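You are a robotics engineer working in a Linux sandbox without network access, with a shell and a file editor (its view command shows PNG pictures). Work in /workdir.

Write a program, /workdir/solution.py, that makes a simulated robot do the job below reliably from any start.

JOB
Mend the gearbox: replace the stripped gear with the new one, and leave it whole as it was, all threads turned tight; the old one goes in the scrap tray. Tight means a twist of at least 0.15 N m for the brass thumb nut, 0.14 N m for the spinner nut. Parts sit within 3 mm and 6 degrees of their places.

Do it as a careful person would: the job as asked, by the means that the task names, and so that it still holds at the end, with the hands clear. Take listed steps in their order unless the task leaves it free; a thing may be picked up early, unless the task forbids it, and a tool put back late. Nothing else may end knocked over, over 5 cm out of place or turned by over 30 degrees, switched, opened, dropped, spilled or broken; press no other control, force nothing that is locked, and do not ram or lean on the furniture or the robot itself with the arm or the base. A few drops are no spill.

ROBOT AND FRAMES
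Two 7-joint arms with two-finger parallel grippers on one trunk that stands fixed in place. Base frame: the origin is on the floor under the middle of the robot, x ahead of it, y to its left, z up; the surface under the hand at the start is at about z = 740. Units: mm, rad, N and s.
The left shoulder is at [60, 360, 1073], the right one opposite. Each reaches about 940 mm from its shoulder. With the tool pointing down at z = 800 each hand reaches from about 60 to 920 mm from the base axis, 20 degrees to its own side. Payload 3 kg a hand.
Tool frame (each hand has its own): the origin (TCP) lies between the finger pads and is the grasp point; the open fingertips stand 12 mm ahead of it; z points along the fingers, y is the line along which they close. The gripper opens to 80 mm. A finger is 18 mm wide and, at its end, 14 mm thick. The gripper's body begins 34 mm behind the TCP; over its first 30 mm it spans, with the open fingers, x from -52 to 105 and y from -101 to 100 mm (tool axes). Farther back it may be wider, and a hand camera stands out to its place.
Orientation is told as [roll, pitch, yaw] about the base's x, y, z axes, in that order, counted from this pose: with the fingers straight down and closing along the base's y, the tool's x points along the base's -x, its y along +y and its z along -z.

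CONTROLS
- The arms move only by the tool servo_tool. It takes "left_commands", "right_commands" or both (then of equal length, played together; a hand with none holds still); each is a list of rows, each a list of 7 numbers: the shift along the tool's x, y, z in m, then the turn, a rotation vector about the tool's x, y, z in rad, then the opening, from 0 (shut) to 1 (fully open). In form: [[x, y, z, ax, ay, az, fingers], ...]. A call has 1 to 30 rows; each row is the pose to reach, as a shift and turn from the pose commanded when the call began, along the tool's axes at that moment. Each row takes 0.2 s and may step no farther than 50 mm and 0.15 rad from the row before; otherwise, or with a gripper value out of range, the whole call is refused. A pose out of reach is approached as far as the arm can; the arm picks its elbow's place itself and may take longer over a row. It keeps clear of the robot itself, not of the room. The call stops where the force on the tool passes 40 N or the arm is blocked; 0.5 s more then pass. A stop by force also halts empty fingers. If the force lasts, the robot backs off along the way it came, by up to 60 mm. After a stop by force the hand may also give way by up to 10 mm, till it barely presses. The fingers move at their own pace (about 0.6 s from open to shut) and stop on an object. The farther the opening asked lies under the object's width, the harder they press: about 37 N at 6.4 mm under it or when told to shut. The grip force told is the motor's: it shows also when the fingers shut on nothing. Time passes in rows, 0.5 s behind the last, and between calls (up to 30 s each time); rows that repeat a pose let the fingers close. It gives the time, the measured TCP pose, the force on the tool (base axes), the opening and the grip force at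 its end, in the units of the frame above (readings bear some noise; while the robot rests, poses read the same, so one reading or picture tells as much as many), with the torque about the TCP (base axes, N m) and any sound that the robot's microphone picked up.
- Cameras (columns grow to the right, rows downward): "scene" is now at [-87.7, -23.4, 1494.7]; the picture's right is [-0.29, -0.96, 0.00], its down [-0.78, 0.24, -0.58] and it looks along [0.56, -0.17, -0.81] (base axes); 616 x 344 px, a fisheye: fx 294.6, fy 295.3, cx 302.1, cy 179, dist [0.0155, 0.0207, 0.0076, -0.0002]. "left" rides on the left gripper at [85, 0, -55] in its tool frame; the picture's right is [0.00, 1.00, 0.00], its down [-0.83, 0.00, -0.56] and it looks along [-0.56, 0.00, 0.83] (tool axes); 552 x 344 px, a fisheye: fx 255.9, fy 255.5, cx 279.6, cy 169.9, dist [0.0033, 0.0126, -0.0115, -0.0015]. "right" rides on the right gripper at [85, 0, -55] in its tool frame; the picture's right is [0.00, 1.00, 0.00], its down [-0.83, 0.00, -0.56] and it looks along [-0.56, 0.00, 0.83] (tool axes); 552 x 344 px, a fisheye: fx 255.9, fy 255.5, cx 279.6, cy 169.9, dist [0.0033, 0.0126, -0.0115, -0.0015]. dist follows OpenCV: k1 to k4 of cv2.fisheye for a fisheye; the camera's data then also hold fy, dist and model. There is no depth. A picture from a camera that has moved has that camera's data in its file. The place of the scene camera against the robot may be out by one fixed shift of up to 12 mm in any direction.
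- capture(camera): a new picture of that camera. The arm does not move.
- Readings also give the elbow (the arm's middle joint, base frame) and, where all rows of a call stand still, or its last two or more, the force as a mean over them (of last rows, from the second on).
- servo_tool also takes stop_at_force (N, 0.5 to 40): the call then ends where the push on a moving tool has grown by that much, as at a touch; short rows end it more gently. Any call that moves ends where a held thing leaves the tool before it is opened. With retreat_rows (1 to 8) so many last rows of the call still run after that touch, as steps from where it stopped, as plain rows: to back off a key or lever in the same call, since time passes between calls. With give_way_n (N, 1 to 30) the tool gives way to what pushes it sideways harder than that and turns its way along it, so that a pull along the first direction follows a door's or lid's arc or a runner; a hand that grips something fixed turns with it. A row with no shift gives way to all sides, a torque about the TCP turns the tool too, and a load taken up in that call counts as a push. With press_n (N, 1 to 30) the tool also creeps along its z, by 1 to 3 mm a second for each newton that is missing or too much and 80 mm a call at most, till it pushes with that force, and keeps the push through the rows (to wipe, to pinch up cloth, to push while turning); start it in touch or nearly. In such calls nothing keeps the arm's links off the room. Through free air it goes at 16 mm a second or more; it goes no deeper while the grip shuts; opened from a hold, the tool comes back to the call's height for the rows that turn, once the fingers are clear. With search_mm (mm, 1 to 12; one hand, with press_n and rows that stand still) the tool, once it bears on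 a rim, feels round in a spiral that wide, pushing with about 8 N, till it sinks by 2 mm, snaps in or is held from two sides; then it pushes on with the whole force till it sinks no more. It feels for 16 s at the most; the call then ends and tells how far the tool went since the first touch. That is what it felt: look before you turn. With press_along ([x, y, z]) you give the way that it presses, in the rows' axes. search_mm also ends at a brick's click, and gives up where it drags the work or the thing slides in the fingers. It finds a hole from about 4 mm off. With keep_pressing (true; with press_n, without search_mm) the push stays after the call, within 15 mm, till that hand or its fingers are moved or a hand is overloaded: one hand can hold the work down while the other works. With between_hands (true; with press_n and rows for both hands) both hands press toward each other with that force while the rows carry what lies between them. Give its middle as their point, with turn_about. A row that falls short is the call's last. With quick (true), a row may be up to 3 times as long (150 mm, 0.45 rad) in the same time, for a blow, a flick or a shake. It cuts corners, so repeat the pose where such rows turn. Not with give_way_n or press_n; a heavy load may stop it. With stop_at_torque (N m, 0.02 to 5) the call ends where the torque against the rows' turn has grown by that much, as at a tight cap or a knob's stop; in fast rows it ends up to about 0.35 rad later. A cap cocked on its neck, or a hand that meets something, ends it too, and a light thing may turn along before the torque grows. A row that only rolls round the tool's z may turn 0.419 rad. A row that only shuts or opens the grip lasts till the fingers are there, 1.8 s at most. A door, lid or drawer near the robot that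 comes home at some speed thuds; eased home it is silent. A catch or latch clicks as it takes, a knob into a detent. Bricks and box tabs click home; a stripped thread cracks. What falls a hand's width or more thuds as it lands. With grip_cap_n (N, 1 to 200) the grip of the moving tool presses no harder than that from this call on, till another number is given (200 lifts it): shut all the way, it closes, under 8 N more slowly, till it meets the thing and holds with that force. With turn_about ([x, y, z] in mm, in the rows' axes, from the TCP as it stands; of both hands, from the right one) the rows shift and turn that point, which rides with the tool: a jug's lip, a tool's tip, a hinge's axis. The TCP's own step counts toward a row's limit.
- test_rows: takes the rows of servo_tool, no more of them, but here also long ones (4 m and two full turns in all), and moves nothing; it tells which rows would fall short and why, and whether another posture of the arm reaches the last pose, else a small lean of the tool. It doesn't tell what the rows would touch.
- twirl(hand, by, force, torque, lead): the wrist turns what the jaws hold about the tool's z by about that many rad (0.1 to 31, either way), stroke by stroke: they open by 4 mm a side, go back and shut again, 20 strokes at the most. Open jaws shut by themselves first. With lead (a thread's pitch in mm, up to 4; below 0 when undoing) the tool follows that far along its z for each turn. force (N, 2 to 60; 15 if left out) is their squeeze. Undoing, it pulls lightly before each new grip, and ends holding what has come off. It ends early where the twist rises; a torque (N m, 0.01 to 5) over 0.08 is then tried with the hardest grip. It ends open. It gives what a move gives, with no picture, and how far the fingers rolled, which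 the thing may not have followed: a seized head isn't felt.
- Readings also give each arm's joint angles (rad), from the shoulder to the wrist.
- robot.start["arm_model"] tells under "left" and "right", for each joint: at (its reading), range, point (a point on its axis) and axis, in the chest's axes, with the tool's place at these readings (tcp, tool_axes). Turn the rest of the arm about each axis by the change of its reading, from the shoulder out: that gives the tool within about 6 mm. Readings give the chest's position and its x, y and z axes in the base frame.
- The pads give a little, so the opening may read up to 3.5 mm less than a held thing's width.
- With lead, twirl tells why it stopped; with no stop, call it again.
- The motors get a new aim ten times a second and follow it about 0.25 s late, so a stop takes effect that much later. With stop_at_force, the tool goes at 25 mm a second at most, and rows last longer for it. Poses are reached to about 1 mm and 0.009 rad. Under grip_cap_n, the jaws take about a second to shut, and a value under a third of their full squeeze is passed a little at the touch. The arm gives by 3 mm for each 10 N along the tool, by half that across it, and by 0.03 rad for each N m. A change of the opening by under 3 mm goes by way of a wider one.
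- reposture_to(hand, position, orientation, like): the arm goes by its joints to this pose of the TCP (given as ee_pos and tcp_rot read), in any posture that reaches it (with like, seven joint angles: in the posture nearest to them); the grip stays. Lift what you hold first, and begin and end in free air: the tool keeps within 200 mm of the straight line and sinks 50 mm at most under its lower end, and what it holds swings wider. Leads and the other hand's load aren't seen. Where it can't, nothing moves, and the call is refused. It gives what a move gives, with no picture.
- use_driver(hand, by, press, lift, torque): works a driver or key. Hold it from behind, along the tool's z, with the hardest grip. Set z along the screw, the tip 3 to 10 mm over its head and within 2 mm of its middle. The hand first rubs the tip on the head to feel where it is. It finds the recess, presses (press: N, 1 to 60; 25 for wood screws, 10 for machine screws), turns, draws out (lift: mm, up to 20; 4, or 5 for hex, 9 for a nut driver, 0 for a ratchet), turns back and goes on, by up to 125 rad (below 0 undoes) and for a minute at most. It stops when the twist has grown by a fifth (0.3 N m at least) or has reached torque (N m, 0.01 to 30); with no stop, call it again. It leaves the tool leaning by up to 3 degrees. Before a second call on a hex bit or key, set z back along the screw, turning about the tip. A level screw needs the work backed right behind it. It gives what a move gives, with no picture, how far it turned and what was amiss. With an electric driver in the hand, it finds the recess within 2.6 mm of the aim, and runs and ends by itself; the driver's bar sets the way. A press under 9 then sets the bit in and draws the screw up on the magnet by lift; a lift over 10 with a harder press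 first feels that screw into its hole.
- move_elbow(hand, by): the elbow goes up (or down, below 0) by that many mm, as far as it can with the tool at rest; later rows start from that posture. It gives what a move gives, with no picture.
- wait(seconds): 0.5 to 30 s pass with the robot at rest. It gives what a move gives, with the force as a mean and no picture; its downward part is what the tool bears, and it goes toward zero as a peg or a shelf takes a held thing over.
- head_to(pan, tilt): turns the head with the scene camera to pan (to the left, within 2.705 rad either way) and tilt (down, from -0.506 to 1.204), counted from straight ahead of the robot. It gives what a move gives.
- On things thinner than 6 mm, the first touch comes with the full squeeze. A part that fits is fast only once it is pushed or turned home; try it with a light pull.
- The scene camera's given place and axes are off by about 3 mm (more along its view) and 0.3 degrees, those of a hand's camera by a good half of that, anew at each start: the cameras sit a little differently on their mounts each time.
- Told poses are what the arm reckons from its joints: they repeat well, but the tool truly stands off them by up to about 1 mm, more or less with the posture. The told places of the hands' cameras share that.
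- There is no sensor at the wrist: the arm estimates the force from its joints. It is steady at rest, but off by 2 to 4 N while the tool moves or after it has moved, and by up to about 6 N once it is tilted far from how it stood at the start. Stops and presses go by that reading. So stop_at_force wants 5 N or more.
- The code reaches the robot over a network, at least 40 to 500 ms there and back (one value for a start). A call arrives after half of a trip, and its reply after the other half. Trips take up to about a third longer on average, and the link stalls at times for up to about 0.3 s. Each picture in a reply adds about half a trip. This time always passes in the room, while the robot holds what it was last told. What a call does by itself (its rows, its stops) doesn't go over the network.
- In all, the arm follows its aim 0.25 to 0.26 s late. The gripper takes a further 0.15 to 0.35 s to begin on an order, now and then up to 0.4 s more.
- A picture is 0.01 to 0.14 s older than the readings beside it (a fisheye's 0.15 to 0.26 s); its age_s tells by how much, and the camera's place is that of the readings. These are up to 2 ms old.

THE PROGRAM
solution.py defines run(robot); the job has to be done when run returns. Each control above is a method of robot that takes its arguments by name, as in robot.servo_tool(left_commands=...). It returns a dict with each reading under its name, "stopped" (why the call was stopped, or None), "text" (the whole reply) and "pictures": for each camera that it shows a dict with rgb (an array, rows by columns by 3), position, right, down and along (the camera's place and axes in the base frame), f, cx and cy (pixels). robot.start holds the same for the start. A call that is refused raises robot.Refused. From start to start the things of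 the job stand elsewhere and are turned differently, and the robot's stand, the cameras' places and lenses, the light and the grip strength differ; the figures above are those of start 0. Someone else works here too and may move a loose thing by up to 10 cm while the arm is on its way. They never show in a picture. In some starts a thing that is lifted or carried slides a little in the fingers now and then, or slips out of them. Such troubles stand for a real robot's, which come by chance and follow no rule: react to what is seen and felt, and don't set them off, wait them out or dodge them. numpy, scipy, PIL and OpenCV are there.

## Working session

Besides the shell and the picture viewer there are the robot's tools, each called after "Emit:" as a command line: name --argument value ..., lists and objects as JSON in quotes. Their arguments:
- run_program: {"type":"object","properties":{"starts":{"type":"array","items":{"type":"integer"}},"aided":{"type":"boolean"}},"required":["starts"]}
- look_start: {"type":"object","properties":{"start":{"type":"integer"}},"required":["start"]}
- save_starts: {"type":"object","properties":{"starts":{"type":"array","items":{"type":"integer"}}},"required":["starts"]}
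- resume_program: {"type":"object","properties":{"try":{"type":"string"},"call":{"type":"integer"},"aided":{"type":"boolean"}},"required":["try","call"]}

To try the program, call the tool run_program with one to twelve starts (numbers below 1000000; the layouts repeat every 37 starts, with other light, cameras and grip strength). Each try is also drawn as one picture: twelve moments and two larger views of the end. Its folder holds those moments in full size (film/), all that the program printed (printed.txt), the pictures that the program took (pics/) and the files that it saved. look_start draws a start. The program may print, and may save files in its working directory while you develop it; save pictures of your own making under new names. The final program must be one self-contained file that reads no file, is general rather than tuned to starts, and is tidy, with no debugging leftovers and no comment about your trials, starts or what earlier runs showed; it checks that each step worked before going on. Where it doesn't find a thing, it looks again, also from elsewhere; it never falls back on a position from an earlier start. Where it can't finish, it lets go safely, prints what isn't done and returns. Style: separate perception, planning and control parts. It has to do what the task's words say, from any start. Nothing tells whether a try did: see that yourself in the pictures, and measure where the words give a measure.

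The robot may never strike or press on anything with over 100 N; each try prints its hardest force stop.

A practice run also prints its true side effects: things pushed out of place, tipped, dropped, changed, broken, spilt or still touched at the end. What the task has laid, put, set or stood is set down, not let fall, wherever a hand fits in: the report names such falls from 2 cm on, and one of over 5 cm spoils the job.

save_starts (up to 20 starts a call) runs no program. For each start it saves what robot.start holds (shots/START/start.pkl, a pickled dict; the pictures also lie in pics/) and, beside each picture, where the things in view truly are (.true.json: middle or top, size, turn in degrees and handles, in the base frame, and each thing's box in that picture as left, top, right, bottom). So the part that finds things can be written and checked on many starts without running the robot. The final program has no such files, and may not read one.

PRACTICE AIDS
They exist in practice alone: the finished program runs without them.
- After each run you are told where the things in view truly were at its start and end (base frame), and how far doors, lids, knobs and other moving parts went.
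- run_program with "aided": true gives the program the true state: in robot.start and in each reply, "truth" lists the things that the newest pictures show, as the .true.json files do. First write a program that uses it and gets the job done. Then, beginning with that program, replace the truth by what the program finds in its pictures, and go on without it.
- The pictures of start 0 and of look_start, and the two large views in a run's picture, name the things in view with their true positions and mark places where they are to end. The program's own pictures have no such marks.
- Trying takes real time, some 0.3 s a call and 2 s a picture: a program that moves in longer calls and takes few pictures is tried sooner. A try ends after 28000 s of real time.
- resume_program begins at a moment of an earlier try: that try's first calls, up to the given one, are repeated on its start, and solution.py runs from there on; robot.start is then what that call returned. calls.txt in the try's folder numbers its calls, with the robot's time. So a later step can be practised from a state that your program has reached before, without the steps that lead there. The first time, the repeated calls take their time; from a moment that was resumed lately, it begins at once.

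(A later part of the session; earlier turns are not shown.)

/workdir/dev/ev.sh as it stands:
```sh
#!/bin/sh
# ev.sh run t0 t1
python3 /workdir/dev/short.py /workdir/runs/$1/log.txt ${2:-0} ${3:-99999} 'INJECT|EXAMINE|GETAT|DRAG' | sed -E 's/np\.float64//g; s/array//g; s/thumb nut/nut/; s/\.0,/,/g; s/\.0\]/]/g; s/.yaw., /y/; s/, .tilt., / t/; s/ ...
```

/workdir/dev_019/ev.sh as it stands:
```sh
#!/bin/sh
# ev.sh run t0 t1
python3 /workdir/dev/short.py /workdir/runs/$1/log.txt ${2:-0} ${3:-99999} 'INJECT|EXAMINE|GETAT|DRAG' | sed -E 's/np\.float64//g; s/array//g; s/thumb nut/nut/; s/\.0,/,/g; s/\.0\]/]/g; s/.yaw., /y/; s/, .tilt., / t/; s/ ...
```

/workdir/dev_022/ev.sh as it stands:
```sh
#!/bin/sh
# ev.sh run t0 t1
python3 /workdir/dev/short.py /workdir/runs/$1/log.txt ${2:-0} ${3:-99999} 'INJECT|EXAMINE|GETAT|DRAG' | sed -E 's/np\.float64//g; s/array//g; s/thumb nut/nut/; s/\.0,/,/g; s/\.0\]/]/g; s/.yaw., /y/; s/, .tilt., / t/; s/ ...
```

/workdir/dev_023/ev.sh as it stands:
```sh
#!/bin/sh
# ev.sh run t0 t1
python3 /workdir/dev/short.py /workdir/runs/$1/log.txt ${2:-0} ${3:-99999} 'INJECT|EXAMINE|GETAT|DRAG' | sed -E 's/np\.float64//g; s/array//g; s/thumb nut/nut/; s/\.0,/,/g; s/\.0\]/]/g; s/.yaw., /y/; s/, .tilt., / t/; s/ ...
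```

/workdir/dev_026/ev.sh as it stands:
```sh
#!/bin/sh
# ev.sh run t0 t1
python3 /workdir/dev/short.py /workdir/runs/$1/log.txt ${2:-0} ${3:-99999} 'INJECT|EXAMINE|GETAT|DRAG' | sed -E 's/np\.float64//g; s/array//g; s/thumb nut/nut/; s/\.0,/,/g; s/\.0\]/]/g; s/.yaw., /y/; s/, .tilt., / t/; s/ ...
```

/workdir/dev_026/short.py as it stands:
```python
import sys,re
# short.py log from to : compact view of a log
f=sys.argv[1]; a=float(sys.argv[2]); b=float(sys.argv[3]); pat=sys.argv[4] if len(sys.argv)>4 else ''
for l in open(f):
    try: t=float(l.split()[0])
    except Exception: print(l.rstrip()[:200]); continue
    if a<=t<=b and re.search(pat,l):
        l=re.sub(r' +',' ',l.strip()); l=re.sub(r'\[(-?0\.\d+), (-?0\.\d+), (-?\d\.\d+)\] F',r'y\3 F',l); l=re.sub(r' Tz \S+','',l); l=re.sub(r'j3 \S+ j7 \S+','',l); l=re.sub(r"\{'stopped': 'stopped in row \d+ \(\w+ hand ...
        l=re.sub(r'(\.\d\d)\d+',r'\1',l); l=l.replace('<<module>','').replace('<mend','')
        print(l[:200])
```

Emit:
run_program --starts '[94,116,148,150,152,154,156,158,161,164,169,173]' --aided true

```text
start 94: the program ran to its end; ended at 1621 s after 763 calls; force stops 0; side effects: dv nut0 on the floor; picture: runs/035_start94/film.png
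truly, at the start (base frame, mm): new gear middle [617.0, -59.0, 763.0], turned 23.0 degrees; gear guard middle [750.0, 200.0, 826.0], turned -90.0 degrees; slow flyer propeller middle [750.0, 200.0, 859.0], turned -90.0 degrees; brass thumb nut middle [750.0, 256.0, 837.0], turned -90.0 degrees; brass thumb nut middle [750.0, 144.0, 837.0], turned -90.0 degrees; spinner nut middle [750.0, 200.0, 880.0], turned -90.0 degrees; stripped gear middle [750.0, 200.0, 831.0], turned -90.0 degrees; scrap tray top [810.0, -55.0, 744.0], turned -90.0 degrees; drive parts board middle [730.0, 465.0, 752.0], turned -90.0 degrees
truly, at the end (base frame, mm): new gear middle [750.0, 199.0, 831.0], turned -21.0 degrees; gear guard middle [750.0, 199.0, 826.0], turned -90.0 degrees; slow flyer propeller middle [688.0, 463.0, 754.0], turned -92.0 degrees; brass thumb nut middle [288.0, 453.0, 12.0], turned -5.0 degrees; brass thumb nut middle [622.0, 404.0, 756.0], turned -57.0 degrees; spinner nut middle [625.0, 468.0, 765.0], turned 8.0 degrees; stripped gear middle [797.0, -81.0, 767.0], turned -118.0 degrees; scrap tray top [810.0, -55.0, 744.0], turned -90.0 degrees; drive parts board middle [730.0, 465.0, 752.0], turned -90.0 degrees; quad propeller middle [656.0, -360.0, 763.0], turned -90.0 degrees; quadcopter frame middle [750.0, -600.0, 767.0], turned -90.0 degrees; quad propeller middle [712.0, -360.0, 763.0], turned -90.0 degrees; quad propeller middle [768.0, -360.0, 763.0], turned -90.0 degrees; propeller board middle [740.0, -360.0, 752.0], turned -90.0 degrees; quad propeller middle [824.0, -360.0, 763.0], turned -90.0 degrees; alloy thumb nut middle [643.0, -795.0, 757.0], turned -90.0 degrees
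the propeller has left the fingers; trying again
the fingers did not close on the propeller; trying again
the propeller has left the fingers; trying again
the first thumb nut has left the fingers; trying again
the first thumb nut is nowhere to be seen; leaving it until the gearbox is bare
the second thumb nut has left the fingers; trying again
the fingers did not close on the second thumb nut; trying again
the second thumb nut has left the fingers; trying again
the fingers did not close on the second thumb nut; trying again
the second thumb nut has left the fingers; trying again
the new gear has left the fingers; trying again
the fingers did not close on the new gear; trying again
the new gear has left the fingers; trying again
the fingers did not close on the new gear; trying again
the new gear has left the fingers; trying again
the fingers did not close on the new gear; trying again
Stopped: the first thumb nut is nowhere to be seen.
Not done: fit the first thumb nut; fit the second thumb nut; fit the propeller; fit the spinner nut; see that the stripped gear is still in the tray.

start 116: the program ran to its end; ended at 1446 s after 616 calls; force stops 1, the hardest at 42 N; side effects: none; picture: runs/035_start116/film.png
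truly, at the start (base frame, mm): new gear middle [618.0, 12.0, 763.0], turned -116.0 degrees; gear guard middle [750.0, 100.0, 826.0], turned -90.0 degrees; slow flyer propeller middle [750.0, 100.0, 859.0], turned -90.0 degrees; brass thumb nut middle [750.0, 156.0, 837.0], turned -90.0 degrees; brass thumb nut middle [750.0, 44.0, 837.0], turned -90.0 degrees; spinner nut middle [750.0, 100.0, 880.0], turned -90.0 degrees; stripped gear middle [750.0, 100.0, 831.0], turned -90.0 degrees; scrap tray top [810.0, -155.0, 744.0], turned -90.0 degrees; drive parts board middle [730.0, 365.0, 752.0], turned -90.0 degrees; scrap tray middle [810.0, -155.0, 754.0], turned -90.0 degrees; quad propeller middle [656.0, -460.0, 763.0], turned -90.0 degrees
truly, at the end (base frame, mm): new gear middle [750.0, 100.0, 831.0], turned 53.0 degrees; gear guard middle [750.0, 99.0, 826.0], turned -91.0 degrees; slow flyer propeller middle [750.0, 99.0, 859.0], turned -90.0 degrees; brass thumb nut middle [750.0, 156.0, 837.0], turned -132.0 degrees; brass thumb nut middle [750.0, 44.0, 837.0], turned 97.0 degrees; spinner nut middle [750.0, 100.0, 880.0], turned -11.0 degrees; stripped gear middle [811.0, -155.0, 767.0], turned -81.0 degrees; scrap tray top [810.0, -155.0, 744.0], turned -90.0 degrees; quad propeller middle [656.0, -460.0, 763.0], turned -90.0 degrees; quad propeller middle [712.0, -460.0, 763.0], turned -90.0 degrees; quad propeller middle [768.0, -460.0, 763.0], turned -90.0 degrees; propeller board middle [740.0, -460.0, 752.0], turned -90.0 degrees; quad propeller middle [824.0, -460.0, 763.0], turned -90.0 degrees; drive parts board middle [732.0, 364.0, 752.0], turned -90.0 degrees; quadcopter frame middle [750.0, -700.0, 767.0], turned -90.0 degrees
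the spinner nut has left the fingers; trying again
the second thumb nut has left the fingers; trying again
the stripped gear has left the fingers; trying again
the new gear has left the fingers; trying again
the fingers did not close on the new gear; trying again
the new gear has left the fingers; trying again
the fingers did not close on the new gear; trying again
The gearbox is mended and the stripped gear is in the scrap tray.

start 148: the program ran to its end; ended at 1348 s after 610 calls; force stops 0; side effects: none; picture: runs/035_start148/film.png
truly, at the start (base frame, mm): new gear middle [609.0, 88.0, 763.0], turned 159.0 degrees; gear guard middle [750.0, 100.0, 826.0], turned -90.0 degrees; slow flyer propeller middle [750.0, 100.0, 859.0], turned -90.0 degrees; brass thumb nut middle [750.0, 156.0, 837.0], turned -90.0 degrees; brass thumb nut middle [750.0, 44.0, 837.0], turned -90.0 degrees; spinner nut middle [750.0, 100.0, 880.0], turned -90.0 degrees; stripped gear middle [750.0, 100.0, 831.0], turned -90.0 degrees; scrap tray top [703.0, -136.0, 744.0], turned 118.0 degrees; drive parts board middle [730.0, 365.0, 752.0], turned -90.0 degrees; scrap tray middle [703.0, -136.0, 754.0], turned 118.0 degrees
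truly, at the end (base frame, mm): new gear middle [750.0, 99.0, 831.0], turned -105.0 degrees; gear guard middle [750.0, 99.0, 826.0], turned -90.0 degrees; slow flyer propeller middle [750.0, 99.0, 859.0], turned -91.0 degrees; brass thumb nut middle [750.0, 156.0, 837.0], turned -159.0 degrees; brass thumb nut middle [750.0, 44.0, 837.0], turned 144.0 degrees; spinner nut middle [750.0, 100.0, 881.0], turned -97.0 degrees; stripped gear middle [689.0, -113.0, 767.0], turned -105.0 degrees; scrap tray top [703.0, -136.0, 744.0], turned 118.0 degrees; quad propeller middle [656.0, -460.0, 763.0], turned -90.0 degrees; quad propeller middle [712.0, -460.0, 763.0], turned -90.0 degrees; quad propeller middle [768.0, -460.0, 763.0], turned -90.0 degrees; propeller board middle [740.0, -460.0, 752.0], turned -90.0 degrees; quad propeller middle [824.0, -460.0, 763.0], turned -90.0 degrees; drive parts board middle [730.0, 365.0, 752.0], turned -90.0 degrees; quadcopter frame middle [750.0, -700.0, 767.0], turned -90.0 degrees
the spinner nut has left the fingers; trying again
the spinner nut has left the fingers; trying again
the spinner nut has left the fingers; trying again
the guard has left the fingers; trying again
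the guard has left the fingers; trying again
the second thumb nut has left the fingers; trying again
the fingers did not close on the second thumb nut; trying again
The gearbox is mended and the stripped gear is in the scrap tray.

start 150: the program ran to its end; ended at 1060 s after 478 calls; force stops 0; side effects: none; picture: runs/035_start150/film.png
truly, at the start (base frame, mm): new gear middle [646.0, 245.0, 763.0], turned 178.0 degrees; gear guard middle [750.0, 300.0, 826.0], turned -90.0 degrees; slow flyer propeller middle [750.0, 300.0, 859.0], turned -90.0 degrees; brass thumb nut middle [750.0, 356.0, 837.0], turned -90.0 degrees; brass thumb nut middle [750.0, 244.0, 837.0], turned -90.0 degrees; spinner nut middle [750.0, 300.0, 880.0], turned -90.0 degrees; stripped gear middle [750.0, 300.0, 831.0], turned -90.0 degrees; scrap tray top [810.0, 45.0, 744.0], turned -90.0 degrees; quad propeller middle [656.0, -260.0, 763.0], turned -90.0 degrees
truly, at the end (base frame, mm): new gear middle [750.0, 299.0, 831.0], turned -123.0 degrees; gear guard middle [751.0, 300.0, 826.0], turned -90.0 degrees; slow flyer propeller middle [750.0, 300.0, 859.0], turned -91.0 degrees; brass thumb nut middle [750.0, 244.0, 837.0], turned -149.0 degrees; spinner nut middle [750.0, 300.0, 880.0], turned 155.0 degrees; stripped gear middle [798.0, 71.0, 767.0], turned -105.0 degrees; scrap tray top [810.0, 45.0, 744.0], turned -90.0 degrees; quadcopter frame middle [750.0, -500.0, 767.0], turned -90.0 degrees; drive parts board middle [730.0, 565.0, 752.0], turned -90.0 degrees; alloy thumb nut middle [643.0, -695.0, 757.0], turned -90.0 degrees; spacer sleeve middle [695.0, -695.0, 763.0], turned -90.0 degrees; alloy thumb nut middle [643.0,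 -745.0, 757.0], turned -90.0 degrees; quad speed controller middle [758.0, -710.0, 762.0], turned -90.0 degrees; spacer sleeve middle [695.0, -745.0, 763.0], turned -90.0 degrees; quad propeller middle [656.0, -260.0, 763.0], turned -90.0 degrees; quad propeller middle [712.0, -260.0, 763.0], turned -90.0 degrees
the spinner nut has left the fingers; trying again
the stripped gear has left the fingers; trying again
the fingers did not close on the stripped gear; trying again
The gearbox is mended and the stripped gear is in the scrap tray.

start 152: the program ran to its end; ended at 1422 s after 533 calls; force stops 0; side effects: none; picture: runs/035_start152/film.png
truly, at the start (base frame, mm): new gear middle [686.0, -99.0, 763.0], turned 108.0 degrees; gear guard middle [750.0, 200.0, 826.0], turned -90.0 degrees; slow flyer propeller middle [750.0, 200.0, 859.0], turned -90.0 degrees; brass thumb nut middle [750.0, 256.0, 837.0], turned -90.0 degrees; brass thumb nut middle [750.0, 144.0, 837.0], turned -90.0 degrees; spinner nut middle [750.0, 200.0, 880.0], turned -90.0 degrees; stripped gear middle [750.0, 200.0, 831.0], turned -90.0 degrees; scrap tray top [810.0, -55.0, 744.0], turned -90.0 degrees
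truly, at the end (base frame, mm): new gear middle [750.0, 200.0, 831.0], turned -142.0 degrees; gear guard middle [750.0, 200.0, 826.0], turned -90.0 degrees; slow flyer propeller middle [750.0, 199.0, 859.0], turned -90.0 degrees; brass thumb nut middle [750.0, 256.0, 837.0], turned -153.0 degrees; brass thumb nut middle [750.0, 144.0, 837.0], turned 167.0 degrees; spinner nut middle [750.0, 200.0, 881.0], turned 161.0 degrees; stripped gear middle [798.0, -82.0, 767.0], turned -118.0 degrees; scrap tray top [810.0, -55.0, 744.0], turned -90.0 degrees; drive parts board middle [730.0, 465.0, 752.0], turned -90.0 degrees; quad propeller middle [656.0, -360.0, 763.0], turned -90.0 degrees; quadcopter frame middle [750.0, -600.0, 767.0], turned -90.0 degrees; quad propeller middle [712.0, -360.0, 763.0], turned -90.0 degrees; quad propeller middle [768.0, -360.0, 763.0], turned -90.0 degrees; propeller board middle [740.0, -360.0, 752.0], turned -90.0 degrees; quad propeller middle [824.0, -360.0, 763.0], turned -90.0 degrees; alloy thumb nut middle [643.0, -795.0, 757.0], turned -90.0 degrees
the second thumb nut has left the fingers; trying again
the stripped gear has left the fingers; trying again
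the stripped gear has left the fingers; trying again
The gearbox is mended and the stripped gear is in the scrap tray.

start 154: the program ran to its end; ended at 1233 s after 536 calls; force stops 0; side effects: none; picture: runs/035_start154/film.png
truly, at the start (base frame, mm): new gear middle [600.0, -20.0, 763.0], turned 32.0 degrees; gear guard middle [750.0, 150.0, 826.0], turned -90.0 degrees; slow flyer propeller middle [750.0, 150.0, 859.0], turned -90.0 degrees; brass thumb nut middle [750.0, 206.0, 837.0], turned -90.0 degrees; brass thumb nut middle [750.0, 94.0, 837.0], turned -90.0 degrees; spinner nut middle [750.0, 150.0, 880.0], turned -90.0 degrees; stripped gear middle [750.0, 150.0, 831.0], turned -90.0 degrees; scrap tray top [734.0, -67.0, 744.0], turned -1.0 degrees; drive parts board middle [730.0, 415.0, 752.0], turned -90.0 degrees; scrap tray middle [734.0, -67.0, 754.0], turned -1.0 degrees; quad propeller middle [656.0, -410.0, 763.0], turned -90.0 degrees
truly, at the end (base frame, mm): new gear middle [750.0, 149.0, 831.0], turned 141.0 degrees; gear guard middle [750.0, 150.0, 826.0], turned -90.0 degrees; slow flyer propeller middle [750.0, 150.0, 859.0], turned -90.0 degrees; brass thumb nut middle [750.0, 94.0, 837.0], turned 148.0 degrees; spinner nut middle [750.0, 150.0, 880.0], turned 143.0 degrees; stripped gear middle [734.0, -54.0, 767.0], turned -101.0 degrees; scrap tray top [734.0, -67.0, 744.0], turned -1.0 degrees; quad propeller middle [656.0, -410.0, 763.0], turned -90.0 degrees; quad propeller middle [712.0, -410.0, 763.0], turned -90.0 degrees; drive parts board middle [730.0, 415.0, 752.0], turned -90.0 degrees; quad propeller middle [768.0, -410.0, 763.0], turned -90.0 degrees; propeller board middle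 [740.0, -410.0, 752.0], turned -90.0 degrees; quadcopter frame middle [750.0, -650.0, 767.0], turned -90.0 degrees; quad propeller middle [824.0, -410.0, 763.0], turned -90.0 degrees; alloy thumb nut middle [643.0, -845.0, 757.0], turned -90.0 degrees; spacer sleeve middle [695.0, -845.0, 763.0], turned -90.0 degrees
the propeller has left the fingers; trying again
the propeller has left the fingers; trying again
the first thumb nut has left the fingers; trying again
the fingers did not close on the first thumb nut; trying again
the second thumb nut has left the fingers; trying again
the fingers did not close on the second thumb nut; trying again
The gearbox is mended and the stripped gear is in the scrap tray.

start 156: the program ran to its end; ended at 2256 s after 1103 calls; force stops 0; side effects: none; picture: runs/035_start156/film.png
truly, at the start (base frame, mm): new gear middle [858.0, 82.0, 763.0], turned 103.0 degrees; gear guard middle [750.0, 150.0, 826.0], turned -90.0 degrees; slow flyer propeller middle [750.0, 150.0, 859.0], turned -90.0 degrees; brass thumb nut middle [750.0, 206.0, 837.0], turned -90.0 degrees; brass thumb nut middle [750.0, 94.0, 837.0], turned -90.0 degrees; spinner nut middle [750.0, 150.0, 880.0], turned -90.0 degrees; stripped gear middle [750.0, 150.0, 831.0], turned -90.0 degrees; scrap tray top [715.0, -86.0, 744.0], turned 179.0 degrees; scrap tray middle [715.0, -86.0, 754.0], turned 179.0 degrees
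truly, at the end (base frame, mm): new gear middle [751.0, 150.0, 831.0], turned 6.0 degrees; gear guard middle [750.0, 150.0, 826.0], turned -90.0 degrees; slow flyer propeller middle [750.0, 150.0, 859.0], turned -91.0 degrees; brass thumb nut middle [750.0, 94.0, 837.0], turned 156.0 degrees; spinner nut middle [750.0, 150.0, 880.0], turned 20.0 degrees; stripped gear middle [712.0, -87.0, 767.0], turned -106.0 degrees; scrap tray top [715.0, -86.0, 744.0], turned 179.0 degrees; quad propeller middle [656.0, -410.0, 763.0], turned -90.0 degrees; quad propeller middle [712.0, -410.0, 763.0], turned -90.0 degrees; drive parts board middle [730.0, 415.0, 752.0], turned -90.0 degrees; quad propeller middle [768.0, -410.0, 763.0], turned -90.0 degrees; propeller board middle [740.0, -410.0, 752.0], turned -90.0 degrees; quadcopter frame middle [750.0, -650.0, 767.0], turned -90.0 degrees; quad propeller middle [824.0, -410.0, 763.0], turned -90.0 degrees; alloy thumb nut middle [643.0, -845.0, 757.0], turned -90.0 degrees; spacer sleeve middle [695.0, -845.0, 763.0], turned -90.0 degrees
the second thumb nut has left the fingers; trying again
the fingers did not close on the second thumb nut; trying again
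the second thumb nut has left the fingers; trying again
the fingers did not close on the second thumb nut; trying again
the second thumb nut has left the fingers; trying again
the fingers did not close on the second thumb nut; trying again
the propeller has left the fingers; trying again
the spinner nut has left the fingers; trying again
the fingers did not close on the spinner nut; trying again
the spinner nut has left the fingers; trying again
the fingers did not close on the spinner nut; trying again
the spinner nut has left the fingers; trying again
the fingers did not close on the spinner nut; trying again
The gearbox is mended and the stripped gear is in the scrap tray.

start 158: the program ran to its end; ended at 1199 s after 570 calls; force stops 0; side effects: none; picture: runs/035_start158/film.png
truly, at the start (base frame, mm): new gear middle [764.0, -35.0, 763.0], turned -43.0 degrees; gear guard middle [750.0, 250.0, 826.0], turned -90.0 degrees; slow flyer propeller middle [750.0, 250.0, 859.0], turned -90.0 degrees; brass thumb nut middle [750.0, 306.0, 837.0], turned -90.0 degrees; brass thumb nut middle [750.0, 194.0, 837.0], turned -90.0 degrees; spinner nut middle [750.0, 250.0, 880.0], turned -90.0 degrees; stripped gear middle [750.0, 250.0, 831.0], turned -90.0 degrees; scrap tray top [629.0, 121.0, 744.0], turned 115.0 degrees; quad propeller middle [656.0, -310.0, 763.0], turned -90.0 degrees; quad propeller middle [712.0, -310.0, 763.0], turned -90.0 degrees; quad propeller middle [768.0, -310.0, 763.0], turned -90.0 degrees; propeller board middle [740.0, -310.0, 752.0], turned -90.0 degrees; quad propeller middle [824.0, -310.0, 763.0], turned -90.0 degrees; scrap tray middle [629.0, 121.0, 754.0], turned 115.0 degrees
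truly, at the end (base frame, mm): new gear middle [750.0, 250.0, 831.0], turned 74.0 degrees; gear guard middle [750.0, 249.0, 826.0], turned -90.0 degrees; slow flyer propeller middle [750.0, 249.0, 859.0], turned -95.0 degrees; brass thumb nut middle [750.0, 306.0, 837.0], turned 82.0 degrees; brass thumb nut middle [750.0, 194.0, 837.0], turned -166.0 degrees; spinner nut middle [750.0, 250.0, 880.0], turned 147.0 degrees; stripped gear middle [629.0, 122.0, 767.0], turned -103.0 degrees; scrap tray top [629.0, 121.0, 744.0], turned 115.0 degrees; drive parts board middle [732.0, 515.0, 752.0], turned -90.0 degrees; quadcopter frame middle [750.0, -550.0, 767.0], turned -90.0 degrees; quad propeller middle [656.0, -310.0, 763.0], turned -90.0 degrees; quad propeller middle [712.0, -310.0, 763.0], turned -90.0 degrees; alloy thumb nut middle [643.0, -745.0, 757.0], turned -90.0 degrees; spacer sleeve middle [695.0, -745.0, 763.0], turned -90.0 degrees; quad propeller middle [768.0, -310.0, 763.0], turned -90.0 degrees; propeller board middle [740.0, -310.0, 752.0], turned -90.0 degrees
the first thumb nut has left the fingers; trying again
the fingers did not close on the first thumb nut; trying again
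the first thumb nut has left the fingers; trying again
the fingers did not close on the first thumb nut; trying again
the first thumb nut has left the fingers; trying again
the fingers did not close on the first thumb nut; trying again
the second thumb nut has left the fingers; trying again
The gearbox is mended and the stripped gear is in the scrap tray.

start 161: the program ran to its end; ended at 1107 s after 499 calls; force stops 0; side effects: none; picture: runs/035_start161/film.png
truly, at the start (base frame, mm): new gear middle [653.0, 17.0, 763.0], turned -85.0 degrees; gear guard middle [800.0, 100.0, 826.0], turned -90.0 degrees; slow flyer propeller middle [800.0, 100.0, 859.0], turned -90.0 degrees; brass thumb nut middle [800.0, 156.0, 837.0], turned -90.0 degrees; brass thumb nut middle [800.0, 44.0, 837.0], turned -90.0 degrees; spinner nut middle [800.0, 100.0, 880.0], turned -90.0 degrees; stripped gear middle [800.0, 100.0, 831.0], turned -90.0 degrees; scrap tray top [704.0, -190.0, 744.0], turned 174.0 degrees; scrap tray middle [704.0, -190.0, 754.0], turned 174.0 degrees; drive parts board middle [780.0, 365.0, 752.0], turned -90.0 degrees
truly, at the end (base frame, mm): new gear middle [801.0, 100.0, 831.0], turned 16.0 degrees; gear guard middle [800.0, 99.0, 826.0], turned -90.0 degrees; slow flyer propeller middle [719.0, 335.0, 754.0], turned -120.0 degrees; brass thumb nut middle [800.0, 156.0, 837.0], turned -154.0 degrees; brass thumb nut middle [800.0, 44.0, 837.0], turned 38.0 degrees; spinner nut middle [674.0, 363.0, 765.0], turned 5.0 degrees; stripped gear middle [705.0, -191.0, 767.0], turned -113.0 degrees; scrap tray top [704.0, -190.0, 744.0], turned 174.0 degrees; leaflet middle [1029.0, 186.0, 873.0], turned -88.0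 degrees; quad propeller middle [706.0, -460.0, 763.0], turned -90.0 degrees; quad propeller middle [762.0, -460.0, 763.0], turned -90.0 degrees; drive parts board middle [782.0, 361.0, 752.0], turned -90.0 degrees; propeller board middle [790.0, -460.0, 752.0], turned -90.0 degrees; quad propeller middle [818.0, -460.0, 763.0], turned -90.0 degrees; quad propeller middle [874.0, -460.0, 763.0], turned -90.0 degrees; quadcopter frame middle [800.0, -700.0, 767.0], turned -90.0 degrees
the guard has left the fingers; trying again
the fingers did not close on the guard; trying again
the second thumb nut has left the fingers; trying again
the fingers did not close on the second thumb nut; trying again
the left hand was stopped: it fell short; trying again
the left hand was stopped: it fell short; trying again
the left hand was stopped: it fell short; trying again
the left hand was stopped: it fell short; trying again
the left hand was stopped: it fell short; trying again
the left hand was stopped: it fell short; trying again
the left hand was stopped: it fell short; trying again
the left hand was stopped: it fell short; trying again
the left hand was stopped: it fell short; trying again
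the left hand was stopped: it fell short; trying again
the left hand was stopped: it fell short; trying again
the left hand was stopped: it fell short; trying again
the left hand was stopped: it fell short; trying again
the left hand was stopped: it fell short; trying again
Stopped: the propeller gave trouble 14 times.
Stopped: the left hand was stopped: it fell short.
Not done: fit the propeller; fit the spinner nut; see that the stripped gear is still in the tray.

start 164: the program ran to its end; ended at 1466 s after 642 calls; force stops 0; side effects: none; picture: runs/035_start164/film.png
truly, at the start (base frame, mm): new gear middle [651.0, -37.0, 763.0], turned 129.0 degrees; gear guard middle [750.0, 100.0, 826.0], turned -90.0 degrees; slow flyer propeller middle [750.0, 100.0, 859.0], turned -90.0 degrees; brass thumb nut middle [750.0, 156.0, 837.0], turned -90.0 degrees; brass thumb nut middle [750.0, 44.0, 837.0], turned -90.0 degrees; spinner nut middle [750.0, 100.0, 880.0], turned -90.0 degrees; stripped gear middle [750.0, 100.0, 831.0], turned -90.0 degrees; scrap tray top [810.0, -155.0, 744.0], turned -90.0 degrees
truly, at the end (base frame, mm): new gear middle [750.0, 100.0, 831.0], turned -132.0 degrees; gear guard middle [750.0, 99.0, 826.0], turned -89.0 degrees; slow flyer propeller middle [750.0, 99.0, 859.0], turned -90.0 degrees; brass thumb nut middle [750.0, 156.0, 837.0], turned -74.0 degrees; brass thumb nut middle [750.0, 44.0, 837.0], turned -148.0 degrees; spinner nut middle [750.0, 100.0, 881.0], turned -143.0 degrees; stripped gear middle [810.0, -154.0, 767.0], turned -118.0 degrees; scrap tray top [810.0, -155.0, 744.0], turned -90.0 degrees; quad propeller middle [656.0, -460.0, 763.0], turned -90.0 degrees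; quad propeller middle [712.0, -460.0, 763.0], turned -90.0 degrees; quad propeller middle [768.0, -460.0, 763.0], turned -90.0 degrees; propeller board middle [740.0, -460.0, 752.0], turned -90.0 degrees; quad propeller middle [824.0, -460.0, 763.0], turned -90.0 degrees; drive parts board middle [730.0, 365.0, 752.0], turned -90.0 degrees; quadcopter frame middle [750.0, -700.0, 767.0], turned -90.0 degrees
the spinner nut has left the fingers; trying again
the fingers did not close on the spinner nut; trying again
the propeller has left the fingers; trying again
the second thumb nut has left the fingers; trying again
the second thumb nut has left the fingers; trying again
the guard has left the fingers; trying again
the first thumb nut has left the fingers; trying again
the fingers did not close on the first thumb nut; trying again
the second thumb nut has left the fingers; trying again
the fingers did not close on the second thumb nut; trying again
the second thumb nut has left the fingers; trying again
the fingers did not close on the second thumb nut; trying again
The gearbox is mended and the stripped gear is in the scrap tray.

start 169: the program ran to its end; ended at 1032 s after 499 calls; force stops 0; side effects: dv nut0 on the floor; picture: runs/035_start169/film.png
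truly, at the start (base frame, mm): new gear middle [686.0, -50.0, 763.0], turned -157.0 degrees; gear guard middle [750.0, 100.0, 826.0], turned -90.0 degrees; slow flyer propeller middle [750.0, 100.0, 859.0], turned -90.0 degrees; brass thumb nut middle [750.0, 156.0, 837.0], turned -90.0 degrees; brass thumb nut middle [750.0, 44.0, 837.0], turned -90.0 degrees; spinner nut middle [750.0, 100.0, 880.0], turned -90.0 degrees; stripped gear middle [750.0, 100.0, 831.0], turned -90.0 degrees; scrap tray top [810.0, -155.0, 744.0], turned -90.0 degrees; drive parts board middle [730.0, 365.0, 752.0], turned -90.0 degrees; scrap tray middle [810.0, -155.0, 754.0], turned -90.0 degrees; quad propeller middle [656.0, -460.0, 763.0], turned -90.0 degrees; quad propeller middle [712.0, -460.0, 763.0], turned -90.0 degrees
truly, at the end (base frame, mm): new gear middle [750.0, 100.0, 831.0], turned -14.0 degrees; gear guard middle [750.0, 99.0, 826.0], turned -90.0 degrees; slow flyer propeller middle [688.0, 364.0, 754.0], turned -92.0 degrees; brass thumb nut middle [623.0, 305.0, 756.0], turned -39.0 degrees; spinner nut middle [625.0, 365.0, 765.0], turned 6.0 degrees; stripped gear middle [811.0, -157.0, 767.0], turned -144.0 degrees; scrap tray top [810.0, -155.0, 744.0], turned -90.0 degrees; quad propeller middle [656.0, -460.0, 763.0], turned -90.0 degrees; quad propeller middle [712.0, -460.0, 763.0], turned -90.0 degrees; quad propeller middle [768.0, -460.0, 763.0], turned -90.0 degrees; propeller board middle [740.0, -460.0, 752.0], turned -90.0 degrees; drive parts board middle [730.0, 365.0, 752.0], turned -90.0 degrees; quad propeller middle [824.0, -460.0, 763.0], turned -90.0 degrees; quadcopter frame middle [750.0, -700.0, 767.0], turned -90.0 degrees
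the propeller has left the fingers; trying again
the fingers did not close on the propeller; trying again
the first thumb nut has left the fingers; trying again
the fingers did not close on the first thumb nut; trying again
the fingers did not close on the stripped gear; trying again
the stripped gear has left the fingers; trying again
the fingers did not close on the stripped gear; trying again
the first thumb nut has left the fingers; trying again
the fingers did not close on the first thumb nut; trying again
Stopped: the first thumb nut is nowhere to be seen.
Not done: fit the first thumb nut; fit the second thumb nut; fit the propeller; fit the spinner nut; see that the stripped gear is still in the tray.

start 173: the program ran to its end; ended at 1474 s after 651 calls; force stops 0; side effects: none; picture: runs/035_start173/film.png
truly, at the start (base frame, mm): new gear middle [620.0, -72.0, 763.0], turned -164.0 degrees; gear guard middle [750.0, 150.0, 826.0], turned -90.0 degrees; slow flyer propeller middle [750.0, 150.0, 859.0], turned -90.0 degrees; brass thumb nut middle [750.0, 206.0, 837.0], turned -90.0 degrees; brass thumb nut middle [750.0, 94.0, 837.0], turned -90.0 degrees; spinner nut middle [750.0, 150.0, 880.0], turned -90.0 degrees; stripped gear middle [750.0, 150.0, 831.0], turned -90.0 degrees; scrap tray top [785.0, -30.0, 744.0], turned -159.0 degrees; drive parts board middle [730.0, 415.0, 752.0], turned -90.0 degrees; quad propeller middle [656.0, -410.0, 763.0], turned -90.0 degrees
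truly, at the end (base frame, mm): new gear middle [750.0, 150.0, 831.0], turned -52.0 degrees; gear guard middle [750.0, 149.0, 826.0], turned -90.0 degrees; slow flyer propeller middle [750.0, 150.0, 859.0], turned -90.0 degrees; brass thumb nut middle [750.0, 206.0, 837.0], turned -112.0 degrees; brass thumb nut middle [750.0, 94.0, 837.0], turned -135.0 degrees; spinner nut middle [750.0, 150.0, 880.0], turned 173.0 degrees; stripped gear middle [754.0, -28.0, 767.0], turned -98.0 degrees; scrap tray top [785.0, -30.0, 744.0], turned -159.0 degrees; quad propeller middle [656.0, -410.0, 763.0], turned -90.0 degrees; quad propeller middle [712.0, -410.0, 763.0], turned -90.0 degrees; drive parts board middle [730.0, 415.0, 752.0], turned -90.0 degrees; quad propeller middle [768.0, -410.0, 763.0], turned -90.0 degrees; propeller board middle [740.0, -410.0, 752.0], turned -90.0 degrees; quadcopter frame middle [750.0, -650.0, 767.0], turned -90.0 degrees; quad propeller middle [824.0, -410.0, 763.0], turned -90.0 degrees; alloy thumb nut middle [643.0, -845.0, 757.0], turned -90.0 degrees
the spinner nut has left the fingers; trying again
the first thumb nut has left the fingers; trying again
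the guard has left the fingers; trying again
the guard has left the fingers; trying again
the guard has left the fingers; trying again
the fingers did not close on the guard; trying again
the guard has left the fingers; trying again
the fingers did not close on the guard; trying again
The gearbox is mended and the stripped gear is in the scrap tray.
```

```bash
cd /workdir; sh dev/ev.sh 035_start161 | tail -8; t=$(grep -m1 "fell short" runs/035_start161/log.txt | awk '{print $1}'); awk -v t=$t '$1>t-45 && $1<t+22' runs/035_start161/log.txt | sed -E 's/ +/ /g; s/F \[[^]]*\] Tz \S+//' | cut -c1-230
```

```text
857.6 EXAMINE second nut [660.1 105.3 747. ] True [663.7 104.1 740. ] yaw 43 lean 0 slope 0 TRUE ([665, 104, 747], y-40 t0)
857.6 GETAT second nut [663.7 104.1 740. ] lean 0 side 1 pitch 0 turn 0
1029.4 EXAMINE propeller [580.9 -33.8 747. ] False TRUE ([719, 335, 754], y-120 t0)
1050.5 EXAMINE propeller [910.3 -3.7 747. ] False TRUE ([719, 335, 754], y-120 t0)
1055.6 GETAT propeller [721.5 334.7 749. ] lean 0 side 1 pitch 0 turn 0
1069.1 EXAMINE propeller [720.0 335.3 747. ] True [716.9 343.8 740.8] yaw -119 lean 0 slope 0 astray TRUE ([719, 335, 754], y-120 t0)
1080.8 EXAMINE propeller [719.1 336.1 747. ] True [717.5 341.8 741.6] yaw -119 lean 0 slope -0 astray TRUE ([719, 335, 754], y-120 t0)
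1092.5 EXAMINE propeller [719.6 335.9 747. ] True [716.7 342.8 740.8] yaw -119 lean 0 slope -0 astray TRUE ([719, 335, 754], y-120 t0)
 1018.6 #435 travel<look<locate l [797.3 71.9 928.4] [-0.005, 0.002, -1.199]  w 79.4 g0 j3 0.0 j7 -0.8 
 1018.6 #436 capture left look<look<locate<get_at
 1022.1 #437 travel<look<locate l [799.9 81.5 930.5] [-0.005, 0.01, -1.156]  w 79.4 g0 j3 0.0 j7 -0.8 
 1022.1 #438 capture left look<look<locate<get_at
 1026.7 #439 travel<look<examine l [798.9 79.9 930.4] [-0.014, 0.01, -1.138]  w 79.4 g0 j3 0.0 j7 -0.8 
 1026.7 #440 capture left look<look<examine<track_down
 1028.0 #441 travel<look<examine l [797.7 79.4 930.6] [-0.014, 0.01, -1.138]  w 79.4 g0 j3 0.0 j7 -0.8 
 1028.0 #442 capture left look<look<examine<track_down
 1029.4 #443 travel<look<examine l [795.2 74.9 930.2] [-0.014, 0.016, -1.211]  w 79.4 g0 j3 0.0 j7 -0.8 
 1029.4 #444 capture left look<look<examine<track_down
 1029.4 EXAMINE propeller [580.9 -33.89 747. ] False TRUE ([719.0, 335.0, 754.0], 'yaw', -120.0, 'tilt', 0)
 1034.9 #445 travel<look<examine l [767.4 0.4 928.5] [0.017, 0.007, 0.801]  w 79.4 g0 j3 -0.0 j7 1.3 
 1036.2 #446 travel<look<examine l [767.5 0.4 877.4] [0.016, 0.009, 0.796]  w 79.4 g0 j3 -0.0 j7 1.3 
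 1036.2 #447 capture left look<look<examine<track_down
 1038.0 #448 travel<look<examine l [767.1 1.3 928. ] [0.005, 0.004, 0.796]  w 79.4 g0 j3 -0.0 j7 1.3 
 1041.9 #449 travel<look<examine l [809. 87.9 928.7] [-0.002, 0.0, -1.309]  w 79.4 g0 j3 0.0 j7 -1.0 
 1043.3 #450 travel<look<examine l [808.6 88.3 877.6] [0.0, 0.0, -1.304]  w 79.4 g0 j3 0.0 j7 -1.0 
 1043.3 #451 capture left look<look<examine<track_down
 1045.2 #452 travel<look<examine l [809.2 87.7 926.9] [0.0, 0.0, -1.304]  w 79.4 g0 j3 0.0 j7 -1.0 
 1049.2 #453 travel<look<examine l [797. 52.7 928.3] [0.0, -0.002, 2.878]  w 79.4 g0 j3 0.1 j7 -3.0 
 1050.5 #454 travel<look<examine l [796.3 53.6 903.2] [0.0, -0.002, 2.881]  w 79.4 g0 j3 0.1 j7 -3.0 
 1050.5 #455 capture left look<look<examine<track_down
 1050.5 EXAMINE propeller [910.32 -3.78 747. ] False TRUE ([719.0, 335.0, 754.0], 'yaw', -120.0, 'tilt', 0)
 1054.1 #456 travel<look<locate l [796.1 52.8 928.5] [0.0, -0.002, 2.881]  w 79.4 g0 j3 0.1 j7 -3.0 
 1055.6 #457 travel<look<locate l [803.9 86.8 934.3] [0.002, -0.003, 2.906]  w 79.4 g0 j3 0.2 j7 -3.0 
 1055.6 #458 capture left look<look<locate<get_at
 1055.6 GETAT propeller [721.54 334.72 749. ] lean 0 side 1 pitch 0 turn 0
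 1058.7 #459 travel<look<pick_up l [803.9 89.2 933.3] [0.002, -0.003, 2.922]  w 79.4 g0 j3 0.2 j7 -3.0 
 1058.7 #460 capture left look<look<pick_up<take
 1060.8 #461 travel<pick_up<take l [804. 91.7 933.6] [-0.002, -0.007, 2.939]  w 32.0 g0 j3 0.3 j7 -3.0 
 1060.8 MISHAP the left hand was stopped: it fell short
 1062.3 #462 travel<look<locate l [804.1 94.6 933.3] [-0.005, -0.01, 2.957]  w 80.0 g0 j3 0.3 j7 -3.0 
 1062.3 #463 capture left look<look<locate<get_at
 1066.2 #464 travel<look<examine l [803.9 96.7 933.8] [-0.005, -0.01, 3.021]  w 80.0 g0 j3 0.4 j7 -2.9 
 1066.2 #465 capture left look<look<examine<track_down
 1067.6 #466 travel<look<examine l [804.4 98.7 933.6] [-0.004, -0.017, 3.042]  w 80.0 g0 j3 0.5 j7 -2.9 
 1067.6 #467 capture left look<look<examine<track_down
 1069.1 #468 travel<look<examine l [804.9 102.7 933.9] [-0.01, -0.021, 3.049]  w 80.0 g0 j3 0.5 j7 -2.9 
 1069.1 #469 capture left look<look<examine<track_down
 1069.1 EXAMINE propeller [720.02 335.35 747. ] True [716.96 343.81 740.88] yaw -119 lean 0 slope 0 astray TRUE ([719.0, 335.0, 754.0], 'yaw', -120.0, 'tilt', 0)
 1072.2 #470 travel<drag<slide l [805.3 106.6 933.7] [-0.012, -0.026, 3.112]  w 4.5 g0 j3 0.7 j7 -2.8 
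 1072.2 MISHAP the left hand was stopped: it fell short
 1073.8 #471 travel<look<locate l [805.3 108.9 933.9] [-0.009, -0.024, 3.124]  w 79.7 g0 j3 0.7 j7 -2.8 
 1073.8 #472 capture left look<look<locate<get_at
 1077.6 #473 travel<look<examine l [805.3 110.8 934.7] [-0.014, -0.028, -3.088]  w 79.7 g0 j3 0.8 j7 -2.7 
 1077.6 #474 capture left look<look<examine<track_down
 1079.2 #475 travel<look<examine l [804.5 112.8 934.9] [-0.014, -0.03, -3.07]  w 79.7 g0 j3 0.9 j7 -2.7 
 1079.2 #476 capture left look<look<examine<track_down
 1080.8 #477 travel<look<examine l [806.6 121.4 934.7] [-0.019, -0.039, -3.072]  w 79.7 g0 j3 1.1 j7 -2.7 
 1080.8 #478 capture left look<look<examine<track_down
 1080.8 EXAMINE propeller [719.14 336.17 747. ] True [717.53 341.85 741.65] yaw -119 lean 0 slope -0 astray TRUE ([719.0, 335.0, 754.0], 'yaw', -120.0, 'tilt', 0)
```

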